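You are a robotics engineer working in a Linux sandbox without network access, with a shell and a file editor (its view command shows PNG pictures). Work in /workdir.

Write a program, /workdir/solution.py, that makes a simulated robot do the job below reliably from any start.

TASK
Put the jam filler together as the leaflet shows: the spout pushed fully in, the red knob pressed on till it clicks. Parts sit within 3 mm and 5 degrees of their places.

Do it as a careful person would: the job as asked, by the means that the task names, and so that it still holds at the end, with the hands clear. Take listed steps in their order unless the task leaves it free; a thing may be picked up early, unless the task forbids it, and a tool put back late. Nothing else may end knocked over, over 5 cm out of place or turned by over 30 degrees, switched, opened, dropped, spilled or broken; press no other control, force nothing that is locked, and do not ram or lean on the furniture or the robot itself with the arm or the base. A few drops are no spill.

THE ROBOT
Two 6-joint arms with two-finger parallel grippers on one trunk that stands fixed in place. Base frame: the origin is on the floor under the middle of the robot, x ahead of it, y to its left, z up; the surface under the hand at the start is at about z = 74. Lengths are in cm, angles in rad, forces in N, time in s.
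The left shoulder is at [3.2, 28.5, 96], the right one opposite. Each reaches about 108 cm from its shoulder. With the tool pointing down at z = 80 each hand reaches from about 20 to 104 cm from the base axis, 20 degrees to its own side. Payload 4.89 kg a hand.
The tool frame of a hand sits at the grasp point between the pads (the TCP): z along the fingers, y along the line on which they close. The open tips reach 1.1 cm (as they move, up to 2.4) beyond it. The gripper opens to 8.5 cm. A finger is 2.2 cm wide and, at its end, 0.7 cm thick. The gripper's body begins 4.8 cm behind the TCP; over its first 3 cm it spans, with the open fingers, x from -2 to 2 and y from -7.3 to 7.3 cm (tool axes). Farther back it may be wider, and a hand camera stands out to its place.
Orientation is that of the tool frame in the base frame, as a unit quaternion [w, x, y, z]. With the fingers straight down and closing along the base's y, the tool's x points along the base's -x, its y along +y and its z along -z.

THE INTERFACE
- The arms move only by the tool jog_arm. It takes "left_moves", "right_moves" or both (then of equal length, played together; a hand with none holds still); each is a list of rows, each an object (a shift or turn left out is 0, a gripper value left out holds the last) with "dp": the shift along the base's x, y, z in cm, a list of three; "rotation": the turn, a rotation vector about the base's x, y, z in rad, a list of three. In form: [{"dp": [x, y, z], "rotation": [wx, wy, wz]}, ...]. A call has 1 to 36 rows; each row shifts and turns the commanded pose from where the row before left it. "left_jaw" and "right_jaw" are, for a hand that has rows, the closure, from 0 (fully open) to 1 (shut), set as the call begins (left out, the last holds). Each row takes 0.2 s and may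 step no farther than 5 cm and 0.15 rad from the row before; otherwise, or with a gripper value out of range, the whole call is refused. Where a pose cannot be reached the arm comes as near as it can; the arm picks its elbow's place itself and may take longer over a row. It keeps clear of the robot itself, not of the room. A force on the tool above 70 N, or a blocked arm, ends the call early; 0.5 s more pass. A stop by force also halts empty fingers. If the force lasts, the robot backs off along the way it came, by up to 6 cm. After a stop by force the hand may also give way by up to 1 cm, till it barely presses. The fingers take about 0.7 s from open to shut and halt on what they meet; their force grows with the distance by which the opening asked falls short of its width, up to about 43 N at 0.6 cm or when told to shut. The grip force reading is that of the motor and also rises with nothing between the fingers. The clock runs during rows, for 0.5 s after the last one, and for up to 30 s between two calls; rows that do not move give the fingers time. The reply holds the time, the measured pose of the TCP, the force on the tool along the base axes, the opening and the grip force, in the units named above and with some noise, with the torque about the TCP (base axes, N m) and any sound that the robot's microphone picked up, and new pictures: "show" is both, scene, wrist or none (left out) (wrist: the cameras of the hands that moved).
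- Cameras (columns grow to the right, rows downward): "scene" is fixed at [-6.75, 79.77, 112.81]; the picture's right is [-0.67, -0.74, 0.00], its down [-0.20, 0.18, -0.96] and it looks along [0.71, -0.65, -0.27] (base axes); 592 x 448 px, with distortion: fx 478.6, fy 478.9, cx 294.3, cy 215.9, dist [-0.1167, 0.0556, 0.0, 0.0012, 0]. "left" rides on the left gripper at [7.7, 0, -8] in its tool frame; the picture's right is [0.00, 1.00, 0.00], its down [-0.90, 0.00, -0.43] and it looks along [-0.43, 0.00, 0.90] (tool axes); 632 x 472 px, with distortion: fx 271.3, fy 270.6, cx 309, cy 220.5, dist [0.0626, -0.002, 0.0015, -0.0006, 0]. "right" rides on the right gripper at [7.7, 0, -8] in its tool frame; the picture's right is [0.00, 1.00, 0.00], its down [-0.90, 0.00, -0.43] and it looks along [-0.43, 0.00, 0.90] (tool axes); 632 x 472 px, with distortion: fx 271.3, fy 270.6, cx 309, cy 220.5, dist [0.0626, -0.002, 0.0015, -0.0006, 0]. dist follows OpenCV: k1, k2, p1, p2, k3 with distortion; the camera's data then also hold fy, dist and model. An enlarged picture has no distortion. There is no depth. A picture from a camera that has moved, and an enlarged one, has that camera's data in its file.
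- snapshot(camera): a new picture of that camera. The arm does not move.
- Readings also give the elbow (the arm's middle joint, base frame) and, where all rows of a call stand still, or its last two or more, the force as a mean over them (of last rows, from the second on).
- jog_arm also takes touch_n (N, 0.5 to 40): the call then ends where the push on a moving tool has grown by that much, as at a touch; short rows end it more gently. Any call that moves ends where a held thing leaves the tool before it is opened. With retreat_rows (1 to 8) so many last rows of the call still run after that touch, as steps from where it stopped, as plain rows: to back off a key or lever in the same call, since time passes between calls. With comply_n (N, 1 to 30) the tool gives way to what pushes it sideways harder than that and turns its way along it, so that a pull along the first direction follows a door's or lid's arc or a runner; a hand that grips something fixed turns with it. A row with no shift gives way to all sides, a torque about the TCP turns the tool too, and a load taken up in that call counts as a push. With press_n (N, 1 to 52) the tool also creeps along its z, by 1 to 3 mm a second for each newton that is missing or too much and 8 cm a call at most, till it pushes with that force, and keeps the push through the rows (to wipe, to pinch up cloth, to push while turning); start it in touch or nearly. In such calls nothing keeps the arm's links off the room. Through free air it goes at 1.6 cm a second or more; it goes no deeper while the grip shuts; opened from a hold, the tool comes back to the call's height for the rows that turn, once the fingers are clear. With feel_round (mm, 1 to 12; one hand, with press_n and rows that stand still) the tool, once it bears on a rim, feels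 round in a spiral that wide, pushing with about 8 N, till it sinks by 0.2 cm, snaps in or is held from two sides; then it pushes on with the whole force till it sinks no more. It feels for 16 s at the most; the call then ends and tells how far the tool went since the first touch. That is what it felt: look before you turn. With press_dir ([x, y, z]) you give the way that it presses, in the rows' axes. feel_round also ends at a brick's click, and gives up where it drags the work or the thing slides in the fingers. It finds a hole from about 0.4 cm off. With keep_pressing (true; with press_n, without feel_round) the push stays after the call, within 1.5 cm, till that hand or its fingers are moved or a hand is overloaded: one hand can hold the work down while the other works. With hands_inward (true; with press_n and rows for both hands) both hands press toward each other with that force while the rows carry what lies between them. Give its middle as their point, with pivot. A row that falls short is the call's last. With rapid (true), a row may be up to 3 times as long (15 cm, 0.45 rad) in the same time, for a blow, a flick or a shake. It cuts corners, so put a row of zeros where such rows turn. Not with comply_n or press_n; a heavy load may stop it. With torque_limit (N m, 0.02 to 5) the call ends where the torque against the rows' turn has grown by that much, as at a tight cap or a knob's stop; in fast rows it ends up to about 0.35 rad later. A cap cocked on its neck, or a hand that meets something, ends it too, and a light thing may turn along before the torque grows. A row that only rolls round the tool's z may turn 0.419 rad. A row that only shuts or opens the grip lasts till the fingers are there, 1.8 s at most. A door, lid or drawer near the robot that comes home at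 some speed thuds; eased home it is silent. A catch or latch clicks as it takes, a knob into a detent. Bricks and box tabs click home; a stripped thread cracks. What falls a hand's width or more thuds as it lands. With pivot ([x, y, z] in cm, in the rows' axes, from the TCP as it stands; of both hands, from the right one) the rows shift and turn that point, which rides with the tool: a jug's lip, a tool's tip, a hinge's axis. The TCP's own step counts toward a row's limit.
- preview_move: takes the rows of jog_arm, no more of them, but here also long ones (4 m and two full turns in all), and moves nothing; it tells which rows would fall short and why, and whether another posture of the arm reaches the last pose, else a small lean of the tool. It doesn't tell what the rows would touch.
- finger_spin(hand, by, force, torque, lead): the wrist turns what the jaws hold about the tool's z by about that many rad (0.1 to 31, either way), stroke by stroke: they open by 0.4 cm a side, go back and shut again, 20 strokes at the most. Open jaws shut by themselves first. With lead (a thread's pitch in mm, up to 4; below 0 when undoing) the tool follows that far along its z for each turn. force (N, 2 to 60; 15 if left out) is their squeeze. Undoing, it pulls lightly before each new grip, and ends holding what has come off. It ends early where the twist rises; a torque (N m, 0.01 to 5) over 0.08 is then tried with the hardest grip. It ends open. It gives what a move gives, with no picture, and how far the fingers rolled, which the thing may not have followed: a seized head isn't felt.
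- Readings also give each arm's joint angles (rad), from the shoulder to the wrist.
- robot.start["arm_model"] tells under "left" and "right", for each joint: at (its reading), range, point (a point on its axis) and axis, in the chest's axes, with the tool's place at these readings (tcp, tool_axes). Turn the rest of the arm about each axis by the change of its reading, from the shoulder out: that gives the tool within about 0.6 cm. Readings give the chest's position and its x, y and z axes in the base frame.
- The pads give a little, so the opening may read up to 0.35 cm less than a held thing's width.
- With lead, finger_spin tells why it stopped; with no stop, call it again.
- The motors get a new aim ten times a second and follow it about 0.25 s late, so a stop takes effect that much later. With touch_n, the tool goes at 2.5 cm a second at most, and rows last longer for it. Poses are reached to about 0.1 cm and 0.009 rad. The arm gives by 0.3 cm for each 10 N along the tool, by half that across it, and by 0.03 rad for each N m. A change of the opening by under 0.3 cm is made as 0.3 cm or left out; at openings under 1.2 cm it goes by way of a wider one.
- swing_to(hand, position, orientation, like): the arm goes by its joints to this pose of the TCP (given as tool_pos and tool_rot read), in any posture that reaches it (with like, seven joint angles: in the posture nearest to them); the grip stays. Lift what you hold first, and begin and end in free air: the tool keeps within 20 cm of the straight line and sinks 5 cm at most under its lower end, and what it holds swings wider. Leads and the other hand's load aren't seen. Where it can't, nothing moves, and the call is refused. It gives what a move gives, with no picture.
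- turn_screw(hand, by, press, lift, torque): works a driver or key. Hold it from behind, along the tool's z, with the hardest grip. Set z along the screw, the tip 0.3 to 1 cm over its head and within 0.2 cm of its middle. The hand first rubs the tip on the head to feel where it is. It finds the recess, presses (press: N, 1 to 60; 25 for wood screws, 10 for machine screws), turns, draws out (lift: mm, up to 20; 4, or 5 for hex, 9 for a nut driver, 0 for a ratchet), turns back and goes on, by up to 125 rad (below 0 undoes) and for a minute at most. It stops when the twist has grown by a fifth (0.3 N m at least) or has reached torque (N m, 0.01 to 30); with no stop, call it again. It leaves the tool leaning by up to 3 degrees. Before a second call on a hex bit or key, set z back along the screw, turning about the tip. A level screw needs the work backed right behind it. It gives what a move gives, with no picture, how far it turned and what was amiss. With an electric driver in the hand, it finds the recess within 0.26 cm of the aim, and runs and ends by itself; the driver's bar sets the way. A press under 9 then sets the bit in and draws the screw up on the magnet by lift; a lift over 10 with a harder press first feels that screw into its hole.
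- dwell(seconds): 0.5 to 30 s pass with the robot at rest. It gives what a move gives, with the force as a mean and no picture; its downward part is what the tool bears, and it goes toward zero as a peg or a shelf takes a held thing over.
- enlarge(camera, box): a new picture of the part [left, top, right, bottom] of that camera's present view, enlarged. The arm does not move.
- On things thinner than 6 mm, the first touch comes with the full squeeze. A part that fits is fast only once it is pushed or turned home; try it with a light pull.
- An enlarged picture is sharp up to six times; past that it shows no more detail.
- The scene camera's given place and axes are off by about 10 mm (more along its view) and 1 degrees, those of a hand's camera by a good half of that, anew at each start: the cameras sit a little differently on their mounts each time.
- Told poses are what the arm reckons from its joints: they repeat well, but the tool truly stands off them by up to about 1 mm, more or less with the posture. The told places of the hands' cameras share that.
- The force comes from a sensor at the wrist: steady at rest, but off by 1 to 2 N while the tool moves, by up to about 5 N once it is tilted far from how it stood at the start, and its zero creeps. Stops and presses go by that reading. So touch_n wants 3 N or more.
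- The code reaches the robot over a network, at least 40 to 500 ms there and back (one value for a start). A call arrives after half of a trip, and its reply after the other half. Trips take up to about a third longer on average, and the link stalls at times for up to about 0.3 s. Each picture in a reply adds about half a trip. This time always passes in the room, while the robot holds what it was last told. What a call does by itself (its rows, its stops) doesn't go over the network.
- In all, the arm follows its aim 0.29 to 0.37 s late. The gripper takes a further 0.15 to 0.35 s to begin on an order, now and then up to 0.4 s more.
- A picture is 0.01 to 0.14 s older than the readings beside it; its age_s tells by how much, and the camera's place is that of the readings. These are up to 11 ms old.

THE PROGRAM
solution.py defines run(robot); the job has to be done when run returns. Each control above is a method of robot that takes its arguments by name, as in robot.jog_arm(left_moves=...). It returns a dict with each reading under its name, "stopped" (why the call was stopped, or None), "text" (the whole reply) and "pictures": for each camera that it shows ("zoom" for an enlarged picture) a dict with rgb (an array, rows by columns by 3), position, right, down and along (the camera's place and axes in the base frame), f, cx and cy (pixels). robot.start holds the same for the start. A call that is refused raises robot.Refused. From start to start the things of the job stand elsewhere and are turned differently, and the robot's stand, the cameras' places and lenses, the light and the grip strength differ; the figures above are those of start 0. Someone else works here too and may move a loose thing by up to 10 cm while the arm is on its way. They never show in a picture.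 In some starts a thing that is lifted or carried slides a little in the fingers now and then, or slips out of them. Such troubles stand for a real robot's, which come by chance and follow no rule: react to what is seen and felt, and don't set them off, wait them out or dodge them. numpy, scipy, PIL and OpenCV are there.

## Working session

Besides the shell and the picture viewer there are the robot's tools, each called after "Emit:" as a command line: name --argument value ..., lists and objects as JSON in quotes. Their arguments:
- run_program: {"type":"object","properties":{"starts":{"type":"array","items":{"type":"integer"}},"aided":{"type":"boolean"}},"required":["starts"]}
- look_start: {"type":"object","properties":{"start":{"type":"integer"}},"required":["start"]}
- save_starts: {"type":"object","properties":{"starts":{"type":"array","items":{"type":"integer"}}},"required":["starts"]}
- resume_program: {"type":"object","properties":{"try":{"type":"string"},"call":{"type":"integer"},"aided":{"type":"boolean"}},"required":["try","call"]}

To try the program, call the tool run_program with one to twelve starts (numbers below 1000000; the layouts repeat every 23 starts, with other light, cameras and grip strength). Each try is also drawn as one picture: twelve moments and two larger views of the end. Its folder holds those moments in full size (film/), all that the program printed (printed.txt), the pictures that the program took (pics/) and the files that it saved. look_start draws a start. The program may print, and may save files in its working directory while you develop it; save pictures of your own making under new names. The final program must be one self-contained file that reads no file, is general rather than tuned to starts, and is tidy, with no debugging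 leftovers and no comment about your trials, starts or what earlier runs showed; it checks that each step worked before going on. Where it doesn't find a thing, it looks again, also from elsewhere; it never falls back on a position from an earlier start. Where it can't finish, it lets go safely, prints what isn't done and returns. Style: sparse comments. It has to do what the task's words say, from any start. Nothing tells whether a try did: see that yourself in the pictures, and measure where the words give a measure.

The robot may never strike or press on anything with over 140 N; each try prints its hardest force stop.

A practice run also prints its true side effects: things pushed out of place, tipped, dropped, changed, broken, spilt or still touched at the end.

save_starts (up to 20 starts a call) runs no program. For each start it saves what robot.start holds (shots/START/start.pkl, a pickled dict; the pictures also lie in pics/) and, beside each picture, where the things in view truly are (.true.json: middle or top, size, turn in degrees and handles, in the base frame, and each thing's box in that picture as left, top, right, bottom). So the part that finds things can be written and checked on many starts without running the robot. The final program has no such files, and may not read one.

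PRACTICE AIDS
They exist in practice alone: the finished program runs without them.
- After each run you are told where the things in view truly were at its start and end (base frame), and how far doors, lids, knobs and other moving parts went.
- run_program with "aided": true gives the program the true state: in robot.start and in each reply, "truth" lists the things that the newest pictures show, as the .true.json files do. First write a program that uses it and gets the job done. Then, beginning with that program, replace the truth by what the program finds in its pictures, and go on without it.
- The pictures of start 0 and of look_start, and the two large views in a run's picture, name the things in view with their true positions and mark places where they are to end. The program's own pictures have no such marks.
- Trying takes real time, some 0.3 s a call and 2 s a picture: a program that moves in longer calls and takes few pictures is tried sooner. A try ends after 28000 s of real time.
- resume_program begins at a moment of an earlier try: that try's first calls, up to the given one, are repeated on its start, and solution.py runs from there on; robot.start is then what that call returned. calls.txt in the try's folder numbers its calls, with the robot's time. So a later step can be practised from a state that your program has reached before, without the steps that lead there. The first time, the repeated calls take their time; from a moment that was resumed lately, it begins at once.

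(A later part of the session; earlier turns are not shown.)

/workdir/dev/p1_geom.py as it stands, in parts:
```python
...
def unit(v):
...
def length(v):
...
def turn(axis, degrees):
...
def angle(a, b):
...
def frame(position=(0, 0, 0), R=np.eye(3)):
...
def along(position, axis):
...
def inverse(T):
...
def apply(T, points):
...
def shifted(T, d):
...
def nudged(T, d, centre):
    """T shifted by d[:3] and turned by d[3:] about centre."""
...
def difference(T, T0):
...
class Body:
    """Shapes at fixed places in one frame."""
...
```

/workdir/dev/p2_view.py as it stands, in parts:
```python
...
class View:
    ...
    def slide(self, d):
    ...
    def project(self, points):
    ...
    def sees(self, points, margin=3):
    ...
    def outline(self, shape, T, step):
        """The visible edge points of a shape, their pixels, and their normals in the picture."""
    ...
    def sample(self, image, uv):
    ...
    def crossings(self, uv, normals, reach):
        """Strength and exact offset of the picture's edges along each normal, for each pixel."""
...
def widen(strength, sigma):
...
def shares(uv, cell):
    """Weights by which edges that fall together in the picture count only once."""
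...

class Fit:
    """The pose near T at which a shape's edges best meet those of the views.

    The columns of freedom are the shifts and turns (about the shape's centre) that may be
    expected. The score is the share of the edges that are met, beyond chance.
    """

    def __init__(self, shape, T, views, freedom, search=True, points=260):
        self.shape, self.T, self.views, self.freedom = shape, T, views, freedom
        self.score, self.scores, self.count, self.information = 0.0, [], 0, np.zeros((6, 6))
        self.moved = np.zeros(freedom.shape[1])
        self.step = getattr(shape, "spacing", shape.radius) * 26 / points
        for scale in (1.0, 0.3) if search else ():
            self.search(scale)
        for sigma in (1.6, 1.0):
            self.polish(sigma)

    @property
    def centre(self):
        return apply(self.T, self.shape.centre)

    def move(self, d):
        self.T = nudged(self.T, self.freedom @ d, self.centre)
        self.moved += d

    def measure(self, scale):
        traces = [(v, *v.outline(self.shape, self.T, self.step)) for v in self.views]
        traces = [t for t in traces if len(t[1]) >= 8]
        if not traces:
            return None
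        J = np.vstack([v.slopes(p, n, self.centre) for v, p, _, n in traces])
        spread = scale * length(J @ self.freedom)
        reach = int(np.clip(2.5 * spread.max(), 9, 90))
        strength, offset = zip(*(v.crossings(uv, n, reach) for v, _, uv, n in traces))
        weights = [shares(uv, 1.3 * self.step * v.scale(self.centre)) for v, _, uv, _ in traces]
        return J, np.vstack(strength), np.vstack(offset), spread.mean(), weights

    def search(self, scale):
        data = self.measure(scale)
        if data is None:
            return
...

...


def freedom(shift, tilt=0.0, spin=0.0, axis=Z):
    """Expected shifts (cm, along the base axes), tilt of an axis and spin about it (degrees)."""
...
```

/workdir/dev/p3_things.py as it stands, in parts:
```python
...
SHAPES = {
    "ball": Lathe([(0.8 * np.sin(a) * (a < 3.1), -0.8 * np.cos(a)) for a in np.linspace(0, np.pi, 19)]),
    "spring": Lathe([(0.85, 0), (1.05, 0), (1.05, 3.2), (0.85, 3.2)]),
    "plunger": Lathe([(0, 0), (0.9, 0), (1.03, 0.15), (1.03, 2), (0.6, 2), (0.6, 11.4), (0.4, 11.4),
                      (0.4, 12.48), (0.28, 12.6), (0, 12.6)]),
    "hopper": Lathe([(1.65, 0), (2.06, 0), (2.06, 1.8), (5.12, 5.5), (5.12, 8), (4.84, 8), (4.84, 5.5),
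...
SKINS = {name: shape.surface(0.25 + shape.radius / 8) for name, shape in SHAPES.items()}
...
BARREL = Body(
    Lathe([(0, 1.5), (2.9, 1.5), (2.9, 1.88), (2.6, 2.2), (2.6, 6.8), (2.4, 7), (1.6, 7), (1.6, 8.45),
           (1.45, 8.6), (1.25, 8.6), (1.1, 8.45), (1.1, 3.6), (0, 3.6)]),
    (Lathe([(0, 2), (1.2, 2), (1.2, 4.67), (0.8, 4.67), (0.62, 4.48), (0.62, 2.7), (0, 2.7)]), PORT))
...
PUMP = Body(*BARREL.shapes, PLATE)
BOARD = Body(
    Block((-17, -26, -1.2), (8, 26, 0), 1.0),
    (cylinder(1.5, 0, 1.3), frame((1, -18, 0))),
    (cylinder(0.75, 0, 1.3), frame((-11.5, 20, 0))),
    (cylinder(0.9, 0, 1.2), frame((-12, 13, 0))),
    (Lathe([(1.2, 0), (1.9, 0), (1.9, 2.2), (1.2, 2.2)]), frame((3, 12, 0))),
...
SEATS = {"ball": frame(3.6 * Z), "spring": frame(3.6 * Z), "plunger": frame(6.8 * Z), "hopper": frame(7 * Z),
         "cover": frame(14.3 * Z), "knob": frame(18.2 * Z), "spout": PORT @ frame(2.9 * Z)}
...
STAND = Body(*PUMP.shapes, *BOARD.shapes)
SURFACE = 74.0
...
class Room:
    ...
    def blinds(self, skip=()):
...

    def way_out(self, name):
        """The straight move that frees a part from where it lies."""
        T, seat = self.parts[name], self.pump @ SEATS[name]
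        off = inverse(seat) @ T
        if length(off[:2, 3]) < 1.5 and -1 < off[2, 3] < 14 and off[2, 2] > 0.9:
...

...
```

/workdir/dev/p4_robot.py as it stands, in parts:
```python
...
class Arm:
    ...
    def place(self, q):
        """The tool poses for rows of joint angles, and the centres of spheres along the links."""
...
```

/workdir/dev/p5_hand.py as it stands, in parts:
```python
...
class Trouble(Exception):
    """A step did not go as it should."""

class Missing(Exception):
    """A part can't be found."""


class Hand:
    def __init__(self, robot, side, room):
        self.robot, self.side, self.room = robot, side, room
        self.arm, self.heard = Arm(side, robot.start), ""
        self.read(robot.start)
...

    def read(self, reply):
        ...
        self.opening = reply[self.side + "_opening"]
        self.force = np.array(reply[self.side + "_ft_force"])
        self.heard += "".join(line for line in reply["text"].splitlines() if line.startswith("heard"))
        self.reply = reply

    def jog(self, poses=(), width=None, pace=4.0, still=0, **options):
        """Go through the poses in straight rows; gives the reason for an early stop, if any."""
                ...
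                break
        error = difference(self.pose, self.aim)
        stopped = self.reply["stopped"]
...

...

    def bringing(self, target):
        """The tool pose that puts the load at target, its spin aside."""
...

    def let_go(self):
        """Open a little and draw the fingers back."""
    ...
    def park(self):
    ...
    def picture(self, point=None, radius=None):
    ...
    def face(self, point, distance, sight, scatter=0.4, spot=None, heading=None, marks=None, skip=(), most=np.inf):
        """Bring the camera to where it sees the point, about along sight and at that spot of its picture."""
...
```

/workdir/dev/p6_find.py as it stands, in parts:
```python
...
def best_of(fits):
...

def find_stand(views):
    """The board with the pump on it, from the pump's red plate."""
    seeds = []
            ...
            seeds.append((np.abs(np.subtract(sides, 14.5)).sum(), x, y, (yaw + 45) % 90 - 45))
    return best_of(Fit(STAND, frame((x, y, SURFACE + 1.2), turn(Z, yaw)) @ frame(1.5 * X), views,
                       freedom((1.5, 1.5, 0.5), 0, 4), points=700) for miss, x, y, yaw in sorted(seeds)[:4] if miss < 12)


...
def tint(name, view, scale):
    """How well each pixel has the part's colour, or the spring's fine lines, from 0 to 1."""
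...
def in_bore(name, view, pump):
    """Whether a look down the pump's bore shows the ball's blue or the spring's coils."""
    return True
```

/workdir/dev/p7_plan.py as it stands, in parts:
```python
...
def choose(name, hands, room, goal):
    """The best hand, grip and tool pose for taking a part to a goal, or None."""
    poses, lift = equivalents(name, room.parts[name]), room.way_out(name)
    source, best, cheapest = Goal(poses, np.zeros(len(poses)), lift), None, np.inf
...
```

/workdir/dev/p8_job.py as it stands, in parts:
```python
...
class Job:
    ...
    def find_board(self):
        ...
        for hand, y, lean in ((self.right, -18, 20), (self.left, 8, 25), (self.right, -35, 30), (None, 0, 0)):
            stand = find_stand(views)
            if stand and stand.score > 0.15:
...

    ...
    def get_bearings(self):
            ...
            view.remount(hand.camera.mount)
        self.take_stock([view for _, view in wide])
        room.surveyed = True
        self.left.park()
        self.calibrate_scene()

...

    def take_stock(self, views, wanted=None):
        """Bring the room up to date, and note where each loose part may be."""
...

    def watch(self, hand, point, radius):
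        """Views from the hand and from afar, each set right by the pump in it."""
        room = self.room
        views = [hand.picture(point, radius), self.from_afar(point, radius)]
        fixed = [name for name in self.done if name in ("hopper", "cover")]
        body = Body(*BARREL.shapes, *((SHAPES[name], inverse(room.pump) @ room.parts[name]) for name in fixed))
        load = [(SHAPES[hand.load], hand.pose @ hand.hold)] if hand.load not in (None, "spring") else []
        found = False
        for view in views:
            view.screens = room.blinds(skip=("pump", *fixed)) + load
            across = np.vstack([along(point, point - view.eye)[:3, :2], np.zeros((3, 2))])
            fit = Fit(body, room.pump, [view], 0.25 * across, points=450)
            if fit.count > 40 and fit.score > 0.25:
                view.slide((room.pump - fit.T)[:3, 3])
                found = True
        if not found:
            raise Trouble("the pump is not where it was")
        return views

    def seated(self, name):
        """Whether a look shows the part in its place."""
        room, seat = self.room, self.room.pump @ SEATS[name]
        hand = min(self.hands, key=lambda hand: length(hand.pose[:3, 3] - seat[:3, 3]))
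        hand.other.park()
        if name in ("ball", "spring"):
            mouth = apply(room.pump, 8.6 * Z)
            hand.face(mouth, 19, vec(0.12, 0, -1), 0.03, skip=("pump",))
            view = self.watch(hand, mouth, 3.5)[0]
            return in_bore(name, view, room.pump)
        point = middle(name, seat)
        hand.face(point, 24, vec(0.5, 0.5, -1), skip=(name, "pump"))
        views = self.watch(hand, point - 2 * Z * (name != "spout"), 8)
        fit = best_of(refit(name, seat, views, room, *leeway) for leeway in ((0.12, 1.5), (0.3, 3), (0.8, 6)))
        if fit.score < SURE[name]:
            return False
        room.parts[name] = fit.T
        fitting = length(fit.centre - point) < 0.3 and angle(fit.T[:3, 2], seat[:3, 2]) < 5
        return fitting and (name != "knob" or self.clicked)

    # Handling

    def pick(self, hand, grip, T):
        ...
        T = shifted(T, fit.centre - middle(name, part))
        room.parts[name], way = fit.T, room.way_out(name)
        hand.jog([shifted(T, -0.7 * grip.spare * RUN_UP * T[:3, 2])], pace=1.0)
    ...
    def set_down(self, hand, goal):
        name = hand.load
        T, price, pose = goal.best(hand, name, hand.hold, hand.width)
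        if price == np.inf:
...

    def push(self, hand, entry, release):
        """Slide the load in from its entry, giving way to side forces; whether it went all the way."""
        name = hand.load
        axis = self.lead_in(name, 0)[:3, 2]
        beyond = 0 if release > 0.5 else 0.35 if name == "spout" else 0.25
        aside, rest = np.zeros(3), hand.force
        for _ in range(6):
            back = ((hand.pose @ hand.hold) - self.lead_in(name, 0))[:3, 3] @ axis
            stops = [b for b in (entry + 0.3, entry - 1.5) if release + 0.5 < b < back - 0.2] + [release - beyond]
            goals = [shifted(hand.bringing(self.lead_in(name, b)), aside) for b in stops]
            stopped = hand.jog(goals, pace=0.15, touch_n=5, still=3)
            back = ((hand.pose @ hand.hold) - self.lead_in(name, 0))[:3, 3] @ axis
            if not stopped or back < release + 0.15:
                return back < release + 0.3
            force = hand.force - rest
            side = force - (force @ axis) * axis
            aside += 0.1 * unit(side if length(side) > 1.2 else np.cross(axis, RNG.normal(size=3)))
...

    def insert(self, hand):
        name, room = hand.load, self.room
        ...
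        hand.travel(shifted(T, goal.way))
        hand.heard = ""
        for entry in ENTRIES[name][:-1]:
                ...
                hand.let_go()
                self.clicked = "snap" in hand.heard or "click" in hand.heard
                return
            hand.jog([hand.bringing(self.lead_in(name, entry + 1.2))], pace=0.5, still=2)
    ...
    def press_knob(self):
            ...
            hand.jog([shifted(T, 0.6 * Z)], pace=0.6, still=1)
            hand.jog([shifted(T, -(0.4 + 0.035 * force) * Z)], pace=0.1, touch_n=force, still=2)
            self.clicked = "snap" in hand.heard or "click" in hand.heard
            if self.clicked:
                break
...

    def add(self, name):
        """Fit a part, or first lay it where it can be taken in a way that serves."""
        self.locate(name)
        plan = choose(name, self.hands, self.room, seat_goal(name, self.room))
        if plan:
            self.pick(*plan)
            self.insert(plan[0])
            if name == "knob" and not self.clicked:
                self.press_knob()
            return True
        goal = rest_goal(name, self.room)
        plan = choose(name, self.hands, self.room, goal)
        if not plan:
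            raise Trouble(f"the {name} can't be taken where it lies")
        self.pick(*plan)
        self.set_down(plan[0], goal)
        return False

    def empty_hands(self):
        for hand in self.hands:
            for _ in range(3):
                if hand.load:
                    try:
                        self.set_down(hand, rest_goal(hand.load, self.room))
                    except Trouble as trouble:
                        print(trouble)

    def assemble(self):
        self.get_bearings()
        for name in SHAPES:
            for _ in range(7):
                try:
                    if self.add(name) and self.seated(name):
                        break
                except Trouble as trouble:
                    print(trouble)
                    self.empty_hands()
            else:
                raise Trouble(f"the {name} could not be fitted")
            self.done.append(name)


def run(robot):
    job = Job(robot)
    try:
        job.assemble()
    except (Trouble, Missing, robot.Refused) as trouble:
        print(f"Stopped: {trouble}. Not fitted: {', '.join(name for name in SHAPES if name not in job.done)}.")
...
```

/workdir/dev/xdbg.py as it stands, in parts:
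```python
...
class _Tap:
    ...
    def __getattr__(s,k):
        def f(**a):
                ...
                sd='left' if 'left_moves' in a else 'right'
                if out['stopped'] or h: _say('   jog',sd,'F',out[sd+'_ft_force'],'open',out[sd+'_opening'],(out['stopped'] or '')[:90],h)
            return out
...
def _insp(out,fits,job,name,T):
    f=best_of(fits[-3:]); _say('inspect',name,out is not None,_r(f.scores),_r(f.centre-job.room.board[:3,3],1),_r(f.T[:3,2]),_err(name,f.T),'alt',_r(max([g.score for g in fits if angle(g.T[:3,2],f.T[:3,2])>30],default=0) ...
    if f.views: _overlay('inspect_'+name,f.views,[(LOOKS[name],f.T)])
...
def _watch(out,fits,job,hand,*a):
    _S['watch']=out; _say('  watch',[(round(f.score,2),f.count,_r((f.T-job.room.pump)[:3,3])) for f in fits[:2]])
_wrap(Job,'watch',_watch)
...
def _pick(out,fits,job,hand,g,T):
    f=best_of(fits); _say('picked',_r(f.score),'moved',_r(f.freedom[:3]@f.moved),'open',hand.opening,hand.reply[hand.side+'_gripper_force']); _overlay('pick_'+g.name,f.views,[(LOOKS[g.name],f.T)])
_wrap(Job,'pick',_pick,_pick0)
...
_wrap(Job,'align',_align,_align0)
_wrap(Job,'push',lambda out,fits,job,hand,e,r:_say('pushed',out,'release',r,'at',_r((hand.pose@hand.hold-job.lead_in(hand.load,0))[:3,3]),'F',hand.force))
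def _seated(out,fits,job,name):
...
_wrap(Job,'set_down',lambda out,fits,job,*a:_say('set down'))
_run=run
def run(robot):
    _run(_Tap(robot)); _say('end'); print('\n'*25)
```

```bash
cd /workdir/dev; python3 - <<'E'
import re
def sub(f,a,b,n=1):
    s=open(f).read(); assert s.count(a)>=1,(f,a); assert n is None or s.count(a)==n,(f,a,s.count(a)); open(f,'w').write(s.replace(a,b))
s=open('p2_view.py').read()
i,j=s.index('class Fit:'),s.index('def freedom(')
s=s[:i]+'''class Fit:
    """The pose near T at which a shape's edges best meet those of the views.

    The columns of freedom are the shifts and turns (about the shape's centre) that may be
    expected; the sight lines of a pair of views may also miss each other a little. The score
    is the share of the edges that are met, beyond chance.
    """

    def __init__(self, shape, T, views, freedom, points=260):
        self.shape, self.T, self.views, self.freedom = shape, T, views, freedom
        self.score, self.scores, self.count = 0.0, [], 0
        self.moved = np.zeros(freedom.shape[1] + 1)
        self.skews = np.zeros((len(views), 3))
        if len(views) == 2:
            self.skews = np.outer((0.035, -0.035), unit(np.cross(*(self.centre - view.eye for view in views))))
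        self.step = getattr(shape, "spacing", shape.radius) * 26 / points
        for scale in (1.0, 0.3):
            self.search(scale)
        for sigma in (1.6, 1.0):
            self.polish(sigma)

    @property
    def centre(self):
        return apply(self.T, self.shape.centre)

    def move(self, d):
        self.T = nudged(self.T, self.freedom @ d[:-1], self.centre)
        self.moved += d

    def measure(self, scale):
        """How each visible edge point moves with the pose, and which edges of the pictures lie across it."""
        traces, slopes = [], []
        for view, skew in zip(self.views, self.skews):
            points, uv, normals = view.outline(self.shape, shifted(self.T, self.moved[-1] * skew), self.step)
            if len(points) >= 8:
                J = view.slopes(points, normals, self.centre)
                slopes.append(np.column_stack([J @ self.freedom, J[:, :3] @ skew]))
                traces.append((view, uv, normals))
        if not traces:
            return None
        J = np.vstack(slopes)
        spread = scale * length(J)
        reach = int(np.clip(2.5 * spread.max(), 9, 90))
        strength, offset = zip(*(view.crossings(uv, normals, reach) for view, uv, normals in traces))
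        weights = [shares(uv, 1.3 * self.step * view.scale(self.centre)) for view, uv, _ in traces]
        return J, np.vstack(strength), np.vstack(offset), spread.mean(), weights

    def search(self, scale):
        data = self.measure(scale)
        if data is None:
            return
        J, strength, _, spread, weights = data
        J, weights = J.astype(np.float32), np.concatenate(weights, dtype=np.float32)
        rows, width = np.arange(len(J)) * strength.shape[1], strength.shape[1]
        cloud = RNG.normal(size=(700, J.shape[1])) * scale
        cloud[0] = 0
        for stage in range(6):
            sigma = max(1.1, 0.22 * spread * 0.62 ** stage)
            table = widen(strength, sigma)
            table -= 0.7 * cv2.blur(table, (2 * int(4 * sigma) + 1, 1))
            table[:, [0, -1]] = 0
            index = np.clip((cloud.astype(np.float32) @ J.T + width / 2).astype(np.int32), 0, width - 1)
            merit = table.ravel()[index + rows] @ weights / weights.sum() - 0.002 * ((cloud + self.moved) ** 2).sum(1)
            best = cloud[np.argsort(-merit)[:30]]
            stir = (best[RNG.integers(30, size=320)] - best[RNG.integers(30, size=320)]) * 0.45
            stir += RNG.normal(size=stir.shape) * 0.12 * scale * 0.62 ** stage
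            cloud = np.vstack([best, best[RNG.integers(30, size=320) ** 2 // 30] + stir])
        self.move(best[0])

    def polish(self, sigma):
        data = self.measure(0)
        if data is None:
            self.score, self.scores, self.count = 0.0, [], 0
            return
        J, strength, offset, _, weights = data
        d = np.zeros(len(self.moved))
        for _ in range(8):
            miss = offset - (J @ d)[:, None]
            pull = strength * np.exp(-0.5 * (miss / sigma) ** 2)
            pick = np.arange(len(J)), pull.argmax(1)
            w = pull[pick]
            H = J.T @ (J * w[:, None]) + np.eye(len(d))
            d += np.linalg.solve(H, J.T @ (w * miss[pick]) - self.moved - d)
        self.move(d)
        chance = widen(strength, sigma).mean(1)
        met = (w - chance) / (1 - chance)
        self.score, self.count = np.average(met, weights=np.concatenate(weights)), len(met)
        parts = np.split(met, np.cumsum([len(some) for some in weights])[:-1])
        self.scores = [np.average(part, weights=some) for part, some in zip(parts, weights)]


'''+s[j:]
open('p2_view.py','w').write(s)

sub('p3_things.py','''    def way_out(self, name):
        """The straight move that frees a part from where it lies."""
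        T, seat = self.parts[name], self.pump @ SEATS[name]
''','''    def way_out(self, name, T):
        """The straight move that frees a part from where it is."""
        seat = self.pump @ SEATS[name]
''')
sub('p7_plan.py','room.way_out(name)','room.way_out(name, room.parts[name])')
sub('p5_hand.py','''class Missing(Exception):
    """A part can't be found."""
''','''class PumpMoved(Trouble):
    """The pump is not where it was last seen."""


class Missing(Exception):
    """A thing can't be found."""
''')
s=open('p5_hand.py').read()
i,j=s.index("        error = difference(self.pose, self.aim)"),s.index("    def bringing(")
s=s[:i]+'''        # The rows build on the commanded pose, which the robot does not tell; aim is kept in step with it.
        stopped, error = self.reply["stopped"], difference(self.pose, self.aim)
        if stopped and "row's line" in stopped:
            way = difference(self.aim, origin)
            share = (self.pose - origin)[:3, 3] @ way[:3] / max(way[:3] @ way[:3], 1e-9)
            self.aim = nudged(origin, share * way, origin[:3, 3])
        elif stopped or length(error[:3]) > 0.13 or length(error[3:]) > 0.012:
            self.aim = self.pose
        else:
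            self.aim = nudged(self.aim, 0.4 * error, self.aim[:3, 3])
        if self.load and self.opening < 0.45 * self.width:
            name, self.load = self.load, None
            raise Trouble(f"the {name} slipped out of the fingers")
        return stopped

    def reach(self, poses, **options):
        """Go through free air, and insist on arriving."""
        goal = poses[-1]
        for _ in range(2):
            stopped = self.jog(poses, **options)
            miss = length(difference(self.pose, goal) * np.repeat((1, 12), 3))
            if not stopped and miss < 0.4:
                return
            if stopped or miss > 2:
                break
            poses, options = [goal], {"pace": 1.0}
        raise Trouble(f"the {self.side} arm did not arrive ({stopped})")

'''+s[j:]
open('p5_hand.py','w').write(s)

sub('p6_find.py','''def find_stand(views):
    """The board with the pump on it, from the pump's red plate."""''','''def find_by_plate(shape, views):
    """A shape that has the pump's red plate in it."""''')
sub('p6_find.py','Fit(STAND, frame((x, y','Fit(shape, frame((x, y')
sub('p6_find.py','''coils."""
    return True
''','''coils."""
    seat = pump @ SEATS[name]
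    far = 0.97 * unit((seat[:3, 3] - view.eye) * (1, 1, 0))
    if name == "ball":
        points = apply(seat, SKINS[name][SKINS[name][:, 2] > 0.4])
    else:
        points = np.array([seat[:3, 3] + turn(Z, a) @ far + h * Z
                           for a in range(-40, 41, 10) for h in np.arange(1.6, 3.2, 0.1)])
    view.screens = [(PUMP, pump)]
    points = points[view.sees(points)]
    if len(points) < 5:
        raise Trouble("there is no clear view down the bore")
    found = view.sample(tint(name, view, 0.6 * view.scale(points[0])).astype(np.float32), view.project(points)[None])
    return found.mean() > (0.25 if name == "ball" else 0.6)
''')

f='p8_job.py'
sub(f,'stand = find_stand(views)','stand = find_by_plate(STAND, views)')
sub(f,'''        self.take_stock([view for _, view in wide])
        room.surveyed = True
''','''        room.surveyed = True
        self.take_stock([view for _, view in wide])
''')
sub(f,'''    def take_stock(self''','''    def assembly(self, names):
        return [(SHAPES[name], inverse(self.room.pump) @ self.room.parts[name]) for name in names if name in self.done]

    def find_pump(self):
        """Look for the pump anew; what is already fitted has gone with it."""
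        room = self.room
        for scatter in (0, 5, 10):
            views = [view for hand in self.hands for view in self.overview(hand, scatter)]
            fit = find_by_plate(Body(*PUMP.shapes, *self.assembly(("plunger", "hopper", "cover"))), views)
            if fit and fit.score > 0.2:
                room.parts.update({name: fit.T @ inverse(room.pump) @ room.parts[name] for name in self.done})
                room.pump = fit.T
                room.board = best_of(Fit(BOARD, T, views, freedom((0.5, 0.5, 0), 0, 1), points=700)
                                     for T in (room.board, fit.T)).T
                self.take_stock(views)
                return
        raise Missing("the pump is nowhere to be seen")

    def take_stock(self''')
s=open(f).read()
i,j=s.index("    def watch("),s.index("    # Handling")
s=s[:i]+'''    def watch(self, hand, point, radius):
        """Views from the hand and from afar, each set right by the pump in it."""
        room = self.room
        views = [hand.picture(point, radius), self.from_afar(point, radius)]
        body = Body(*BARREL.shapes, *self.assembly(("hopper", "cover")))
        load = [(SHAPES[hand.load], hand.pose @ hand.hold)] if hand.load not in (None, "spring") else []
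        found = []
        for view in views:
            view.screens = room.blinds(skip=("pump", *{"hopper", "cover"} & set(self.done))) + load
            across = np.vstack([along(point, point - view.eye)[:3, :2], np.zeros((3, 2))])
            fit = Fit(body, room.pump, [view], 0.25 * across, points=450)
            if fit.count > 40 and fit.score > 0.3:
                view.slide((room.pump - fit.T)[:3, 3])
            if fit.count > 80:
                found.append(fit.score > 0.3)
        if found and not any(found):
            raise PumpMoved("the pump is not where it was")
        return views

    def seated(self, name):
        """Whether a look shows the part in its place."""
        room, seat = self.room, self.room.pump @ SEATS[name]
        hand = min(self.hands, key=lambda hand: length(hand.pose[:3, 3] - seat[:3, 3]))
        hand.other.park()
        if name in ("ball", "spring"):
            mouth = apply(room.pump, 8.6 * Z)
            hand.face(mouth, 19, vec(0.17, 0, -1), 0.03, skip=("pump",))
            if not in_bore(name, self.watch(hand, mouth, 3.5)[0], room.pump):
                return False
            room.parts[name] = seat
            return True
        point = middle(name, seat)
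        hand.face(point, 24, vec(0.5, 0.5, -1), skip=(name, "pump"))
        views = self.watch(hand, point - 2 * Z * (name != "spout"), 8)
        fit = best_of(refit(name, seat, views, room, *leeway) for leeway in ((0.12, 1.5), (0.3, 3), (0.8, 6)))
        if fit.score < max(SURE[name], 0.3):
            return False
        room.parts[name], off = fit.T, fit.centre - point
        return length(off) < 0.3 and off @ seat[:3, 2] < 0.22 and angle(fit.T[:3, 2], seat[:3, 2]) < 5

'''+s[j:]
i,j=s.index("    def push("),s.index("    def insert(")
s=s[:i]+'''    def push(self, hand, entry, release):
        """Slide the load in from its entry, feeling round where it catches; whether it went all the way."""
        name = hand.load
        seat = self.lead_in(name, 0)

        def short_by():
            return (hand.pose @ hand.hold - seat)[:3, 3] @ seat[:3, 2] - release

        beyond = 0 if release > 0.5 else 0.35 if name == "spout" else 0.25
        stops = [back for back in (entry + 0.3, entry - 1.5) if back > release + 0.5] + [release - beyond]
        stopped = hand.jog([hand.bringing(self.lead_in(name, back)) for back in stops], pace=0.15, touch_n=6, still=3)
        if stopped and short_by() > 0.15:
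            hand.jog(still=3, press_n=7, feel_round=3, press_dir=(-seat[:3, 2]).tolist())
        return short_by() < 0.25

'''+s[j:]
sub2=lambda a,b:(s.count(a)==1 or 1/0) and s.replace(a,b)
s=sub2("room.parts[name], way = fit.T, room.way_out(name)","room.parts[name], way = fit.T, room.way_out(name, fit.T)")
s=sub2('''        name = hand.load
        T, price, pose = goal.best(''','''        name = hand.load
        T, price, _ = goal.best(''')
s=sub2('''                self.clicked = "snap" in hand.heard or "click" in hand.heard
                return''','''                self.clicked = hand.heard_click
                return''')
s=s.replace('hand.heard = ""','hand.heard_click = False')
s=sub2('''            hand.jog([shifted(T, -(0.4 + 0.035 * force) * Z)], pace=0.1, touch_n=force, still=2)
            self.clicked = "snap" in hand.heard or "click" in hand.heard
''','''            stopped = hand.jog([shifted(T, -(0.4 + 0.035 * force) * Z)], pace=0.1, touch_n=force, still=2)
            self.clicked = hand.heard_click or bool(stopped and force == 40)
''')
i,j=s.index("    def add("),s.index("def run(")
s=s[:i]+'''    def add(self, name):
        """Put a part in, if need be after laying it where it can be taken in a way that serves."""
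        for _ in range(4):
            self.locate(name)
            plan = choose(name, self.hands, self.room, seat_goal(name, self.room))
            if plan:
                self.pick(*plan)
                self.insert(plan[0])
                return
            goal = rest_goal(name, self.room)
            plan = choose(name, self.hands, self.room, goal)
            if not plan:
                break
            self.pick(*plan)
            self.set_down(plan[0], goal)
        raise Trouble(f"the {name} can't be taken where it lies")

    def fitted(self, name):
        if name == "knob" and not self.clicked:
            if not self.seated(name):
                return False
            self.press_knob()
        return self.seated(name) and (name != "knob" or self.clicked)

    def empty_hands(self):
        for hand in self.hands:
            for _ in range(3):
                try:
                    if hand.load:
                        way = self.room.way_out(hand.load, hand.pose @ hand.hold)
                        hand.jog([shifted(hand.aim, way)], pace=0.5, touch_n=10)
                        self.set_down(hand, rest_goal(hand.load, self.room))
                except Trouble as trouble:
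                    print(trouble)
            if hand.load:
                hand.load = None
                hand.jog([shifted(hand.aim, (SURFACE - hand.aim[2, 3]) * Z)], pace=0.3, touch_n=4)
                hand.let_go()

    def fit(self, name):
        """Fit one part. After a mishap it may be in place all the same, so look first."""
        trouble = None
        for _ in range(7):
            try:
                if isinstance(trouble, PumpMoved):
                    self.find_pump()
                if not (trouble and self.fitted(name)):
                    self.add(name)
                    if not self.fitted(name):
                        raise Trouble(f"the {name} does not sit in its place")
                self.done.append(name)
                return
            except Trouble as error:
                trouble = error
                print(trouble)
                self.empty_hands()
        raise Trouble(f"the {name} could not be fitted")


'''+s[j:]
s=sub2("        job.assemble()\n","        job.get_bearings()\n        for name in SHAPES:\n            job.fit(name)\n")
open(f,'w').write(s)
sub('p5_hand.py','self.arm, self.heard = Arm(side, robot.start), ""','self.arm, self.heard_click = Arm(side, robot.start), False')
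sub('p5_hand.py','''        self.force = np.array(reply[self.side + "_ft_force"])
        self.heard += "".join(line for line in reply["text"].splitlines() if line.startswith("heard"))
''','''        self.heard_click |= any(line.startswith("heard") and ("snap" in line or "click" in line)
                                for line in reply["text"].splitlines())
''')
# debug hooks
f='xdbg.py'
sub(f,"_r(f.freedom[:3]@f.moved)","_r(f.freedom[:3]@f.moved[:-1])")
sub(f,"'F',hand.force))","'F',hand.reply[hand.side+'_ft_force']))")
sub(f,"(round(f.score,2),f.count","(_r(f.score),f.count")
sub(f,"    f=best_of(fits[-3:]); _say('inspect',name,out is not None,_r(f.scores),","    f=best_of(fits[-3:]); _say('inspect',name,out is not None,_r(f.scores),'skew',_r(f.moved[-1]*.07),")
sub(f,"_run=run\n",'''_jog=Hand.jog
def _jog2(self,poses=(),*a,**k):
    out=_jog(self,poses,*a,**k)
    if len(poses) and not out:
        e=difference(self.pose,poses[-1])
        if length(e[:3])>.13 or length(e[3:])>.012: _say('   miss',self.side,_r(e[:3]),_r(e[3:],3),len(poses),k)
    return out
Hand.jog=_jog2
_run=run
''')
sub(f,"(out['stopped'] or '')[:90]","(out['stopped'] or '').replace('the force on the tool changed by as much as was asked','touch').split(';')[0][:110]")
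sub(f,"print('\\n'*25)","print(' \\n'*400)")
E
grep -n "search=False\|find_stand" p*.py; ./build.sh xdbg.py; python3 -c "import ast;ast.parse(open('/workdir/solution.py').read())"; python3 -m pyflakes ../solution.py 2>&1 | head; python3 tab.py
```

```text
python3.13: No module named pyflakes
 0 pump[74.5 -6. ] | spri  -8.1  18.2 76.8| hopp   9.1 -21.0 79.2| cove  -8.4 -20.6 76.6| knob -14.4  19.6 76.7| spou -12.0   1.1 77.2 y169| ball -10.5  13.0 77.0| leaf  -2.8  51.4 87.3 y-83
 1 pump[84.5 -6. ] | spri  -4.8  16.2 76.8| hopp   6.2 -19.8 79.2| cove -10.0 -24.8 76.6| knob   3.0  20.5 76.7| spou -12.0   1.1 77.2 y169| ball -10.5  13.0 77.0| leaf   0.9  50.7 87.3 y-82
 2 pump[84.5 -6. ] | spri  -8.1  17.1 76.8| hopp  14.3 -21.5 77.7 T62| cove -11.9 -26.2 76.3 T12| knob   1.3  24.8 76.7| spou -12.0   1.1 77.2 y175| ball -10.5  13.0 77.0| leaf  -5.8  51.1 87.3 y-85
 3 pump[ 74.5 -16. ] | spri  12.6  19.2 75.0 T90| hopp   8.5 -18.2 79.2| cove  -8.2 -23.1 76.6| knob -17.3  18.9 75.5| spou -12.0   1.1 77.2 y173| ball -10.5  13.0 77.0| leaf   1.0  51.0 87.3 y-83
 4 pump[84.5 -6. ] | spri  -3.9  12.2 76.8| hopp   6.8 -16.6 79.2| cove  -9.8 -18.5 76.6| knob   8.1  20.0 76.7| spou -12.0   1.1 77.2 y169| ball -10.5  13.0 77.0| leaf  -4.0  52.1 87.3 y-89
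 5 pump[ 79.5 -11. ] | spri -12.0  17.4 76.8| hopp   5.8 -21.8 79.2| cove -12.4 -18.4 76.6| knob  -6.2  16.5 76.7| spou -12.0   1.1 77.2 y169| ball -10.5  13.0 77.0| leaf  -1.5  52.6 87.3 y-92
 6 pump[84.5 -6. ] | spri -16.6  25.0 75.6| hopp   6.3 -25.0 79.2| cove -11.6 -16.6 76.6| knob  -5.1  19.9 76.7| spou -12.0   1.1 77.2 y170| ball -10.5  13.0 77.0| leaf   0.3  51.3 87.3 y-98
 7 pump[84.5 -6. ] | spri   6.8  20.3 76.8| hopp   9.1 -20.6 79.2| cove -14.2 -14.9 76.6| knob -15.9  27.7 75.5| spou -12.0   1.1 77.2 y172| ball -10.5  13.0 77.0| leaf  -1.7  50.4 87.3 y-90
 8 pump[79.5 -6. ] | spri   0.9  22.9 76.8| hopp   3.8 -32.6 77.8 T61| cove -12.4 -16.4 76.6| knob  -3.1  11.3 76.7| spou -12.0   1.1 77.2 y177| ball -10.5  13.0 77.0| leaf   3.7  51.7 87.3 y-90
 9 pump[74.5 -6. ] | spri -11.8  17.1 76.8| hopp   8.2 -20.3 79.2| cove -11.8 -16.7 76.6| knob   6.7  22.6 76.7| spou -12.0   1.1 77.2 y169| ball -10.5  13.0 77.0| leaf  -1.6  52.4 87.3 y-91
10 pump[74.5 -6. ] | spri -11.1  -8.8 76.8| hopp   2.7 -14.4 79.2| cove -11.2 -26.9 76.4 T14| knob  11.2  13.0 75.5| spou -12.0   1.1 77.2 y174| ball -10.5  13.0 77.0| leaf  -6.4  51.4 87.3 y-91
11 pump[ 74.5 -16. ] | spri   0.2  14.7 76.8| hopp   6.3 -23.3 79.2| cove  -9.8 -26.9 76.4 T14| knob   5.2  18.0 76.7| spou -11.9   1.1 77.2 y180| ball -10.5  13.0 77.0| leaf  -2.8  50.5 87.3 y-88
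12 pump[ 79.5 -16. ] | spri   5.3  25.8 76.8| hopp  15.9 -17.8 77.7 T61| cove -13.1 -24.4 76.4 T10| knob   0.4  30.5 75.7 T137| spou -12.0   1.1 77.2 y177| ball -10.5  13.0 77.0| leaf  -0.7  52.8 87.3 y-86
13 pump[ 79.5 -16. ] | spri  -0.3  15.5 76.8| hopp   7.8 -17.1 79.2| cove -12.5 -26.6 76.2 T11| knob   7.0  25.8 76.7| spou -12.0   1.1 77.2 y175| ball -10.5  13.0 77.0| leaf  -4.0  52.6 87.3 y-90
14 pump[ 79.5 -11. ] | spri  11.0  19.1 75.6| hopp   9.4 -17.7 79.2| cove -10.4 -20.3 76.6| knob   3.3  21.9 76.7| spou -12.0   1.1 77.2 y171| ball -10.5  13.0 77.0| leaf   0.1  50.4 87.3 y-96
15 pump[ 79.5 -16. ] | spri   3.7  29.4 75.2 T83| hopp   4.1 -33.6 77.7 T60| cove -14.2 -21.4 76.6| knob -17.5  -7.0 75.5| spou -12.0   1.1 77.2 y172| ball -10.5  13.0 77.0| leaf   2.5  51.5 87.3 y-90
16 pump[ 74.5 -11. ] | spri  -4.1  20.8 76.8| hopp   5.9 -16.8 79.2| cove -12.6 -28.0 76.2 T10| knob  14.6  14.1 75.7 T138| spou -12.0   1.1 77.2 y174| ball -10.5  13.0 77.0| leaf   1.9  50.4 87.3 y-91
17 pump[74.5 -6. ] | spri  -4.7  10.3 76.8| hopp  15.1 -19.6 77.7 T61| cove -11.3 -22.7 76.6| knob  -6.3  30.0 75.7 T137| spou -12.0   1.1 77.2 y177| ball -10.5  13.0 77.0| leaf   0.4  52.6 87.3 y-92
18 pump[79.5 -6. ] | spri   6.0  23.5 76.8| hopp   8.9 -20.5 79.2| cove -11.3 -25.0 76.6| knob  -2.6  25.1 76.7| spou -12.0   1.1 77.2 y169| ball -10.5  13.0 77.0| leaf   0.6  50.9 87.3 y-93
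19 pump[79.5 -6. ] | spri -14.3  -6.6 76.8| hopp   6.5 -23.3 79.2| cove -11.5 -22.8 76.6| knob  -5.9  20.0 76.7| spou -12.0   1.1 77.2 y169| ball -10.5  13.0 77.0| leaf  -5.4  51.6 87.3 y-84
20 pump[84.5 -6. ] | spri -14.2  18.4 76.8| hopp  13.7 -17.1 78.4 T38| cove  -8.8 -25.8 76.6| knob   2.6  23.8 76.7| spou -12.0   1.1 77.2 y172| ball -10.5  13.0 77.0| leaf   1.2  50.5 87.3 y-91
21 pump[74.5 -6. ] | spri   6.0  24.9 76.8| hopp   9.1 -22.8 79.2| cove -12.3 -21.9 76.6| knob  -5.7  21.0 76.7| spou -12.0   1.1 77.2 y169| ball -10.5  13.0 77.0| leaf  -2.9  51.5 87.3 y-89
22 pump[84.5 -6. ] | spri  -5.3  18.8 76.8| hopp  13.9 -18.0 78.4 T38| cove -12.6 -22.3 76.6| knob  -1.8  23.4 76.7| spou -12.0   1.1 77.2 y171| ball -10.5  13.0 77.0| leaf   1.5  50.5 87.3 y-94
23 pump[74.5 -6. ] | spri  -8.1  18.2 76.8| hopp   9.1 -21.0 79.2| cove  -8.4 -20.6 76.6| knob -14.4  19.6 76.7| spou -12.0   1.1 77.2 y169| ball -10.5  13.0 77.0| leaf  -2.8  51.4 87.3 y-83
24 pump[84.5 -6. ] | spri  -4.8  16.2 76.8| hopp   6.2 -19.8 79.2| cove -10.0 -24.8 76.6| knob   3.0  20.5 76.7| spou -12.0   1.1 77.2 y169| ball -10.5  13.0 77.0| -
25 pump[84.5 -6. ] | spri  -8.1  17.1 76.8| hopp  14.3 -21.5 77.7 T62| cove -11.9 -26.3 76.3 T12| knob   1.3  24.8 76.7| spou -12.0   1.1 77.2 y175| ball -10.5  13.0 77.0| leaf  -5.8  51.1 87.3 y-85
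26 pump[ 74.5 -16. ] | spri  12.6  19.2 75.0 T90| hopp   8.5 -18.2 79.2| cove  -8.2 -23.1 76.6| knob -17.3  18.9 75.5| spou -12.0   1.1 77.2 y173| ball -10.5  13.0 77.0| leaf   1.0  51.0 87.3 y-83
27 pump[84.5 -6. ] | spri  -3.9  12.2 76.8| hopp   6.8 -16.6 79.2| cove  -9.8 -18.5 76.6| knob   8.1  20.0 76.7| spou -12.0   1.1 77.2 y169| ball -10.5  13.0 77.0| leaf  -4.0  52.2 87.3 y-89
28 pump[ 79.5 -11. ] | spri -12.0  17.4 76.8| hopp   5.8 -21.8 79.2| cove -12.4 -18.4 76.6| knob  -6.2  16.5 76.7| spou -12.0   1.1 77.2 y169| ball -10.5  13.0 77.0| leaf  -1.5  52.6 87.3 y-92
29 pump[84.5 -6. ] | spri -16.6  25.0 75.6| hopp   6.3 -25.0 79.2| cove -11.6 -16.6 76.6| knob  -5.1  19.9 76.7| spou -12.0   1.1 77.2 y170| ball -10.5  13.0 77.0| leaf   0.3  51.3 87.3 y-98
30 pump[84.5 -6. ] | spri   6.8  20.3 76.8| hopp   9.1 -20.6 79.2| cove -14.2 -14.9 76.6| knob -15.9  27.7 75.5| spou -12.0   1.1 77.2 y172| ball -10.5  13.0 77.0| leaf  -1.7  50.4 87.3 y-90
31 pump[79.5 -6. ] | spri   0.9  22.9 76.8| hopp   3.8 -32.6 77.8 T61| cove -12.4 -16.4 76.6| knob  -3.1  11.3 76.7| spou -12.0   1.1 77.2 y177| ball -10.5  13.0 77.0| leaf   3.7  51.7 87.3 y-90
32 pump[74.5 -6. ] | spri -11.8  17.1 76.8| hopp   8.2 -20.3 79.2| cove -11.8 -16.7 76.6| knob   6.7  22.6 76.7| spou -12.0   1.1 77.2 y169| ball -10.5  13.0 77.0| leaf  -1.6  52.4 87.3 y-91
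33 pump[74.5 -6. ] | spri -11.1  -8.8 76.8| hopp   2.7 -14.4 79.2| cove -11.2 -26.9 76.4 T14| knob  11.2  13.0 75.5| spou -12.0   1.1 77.2 y174| ball -10.5  13.0 77.0| leaf  -6.4  51.4 87.3 y-91
34 pump[ 74.5 -16. ] | spri   0.2  14.7 76.8| hopp   6.3 -23.3 79.2| cove  -9.8 -26.8 76.4 T14| knob   5.2  18.0 76.7| spou -11.9   1.1 77.2 y180| ball -10.5  13.0 77.0| leaf  -2.8  50.6 87.3 y-88
35 pump[ 79.5 -16. ] | spri   5.3  25.8 76.8| hopp  15.9 -17.8 77.7 T61| cove -13.1 -24.4 76.4 T10| knob   0.4  30.5 75.7 T137| spou -12.0   1.1 77.2 y177| ball -10.5  13.0 77.0| leaf  -0.7  52.8 87.3 y-86
36 pump[ 79.5 -16. ] | spri  -0.3  15.5 76.8| hopp   7.8 -17.1 79.2| cove -12.5 -26.6 76.2 T11| knob   7.0  25.8 76.7| spou -12.0   1.1 77.2 y175| ball -10.5  13.0 77.0| leaf  -4.0  52.6 87.3 y-90
37 pump[ 79.5 -11. ] | spri  11.0  19.1 75.6| hopp   9.4 -17.7 79.2| cove -10.4 -20.3 76.6| knob   3.3  21.9 76.7| spou -12.0   1.1 77.2 y171| ball -10.5  13.0 77.0| leaf   0.1  50.4 87.3 y-96
38 pump[ 79.5 -16. ] | spri   3.7  29.4 75.2 T83| hopp   4.1 -33.6 77.7 T60| cove -14.2 -21.4 76.6| knob -17.5  -7.0 75.5| spou -12.0   1.1 77.2 y172| ball -10.5  13.0 77.0| leaf   2.5  51.5 87.3 y-90
39 pump[ 74.5 -11. ] | spri  -4.1  20.8 76.8| hopp   5.9 -16.7 79.2| cove -12.6 -28.0 76.2 T10| knob  14.6  14.2 75.7 T138| spou -12.0   1.1 77.2 y174| ball -10.5  13.0 77.0| leaf   1.9  50.4 87.3 y-91
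```

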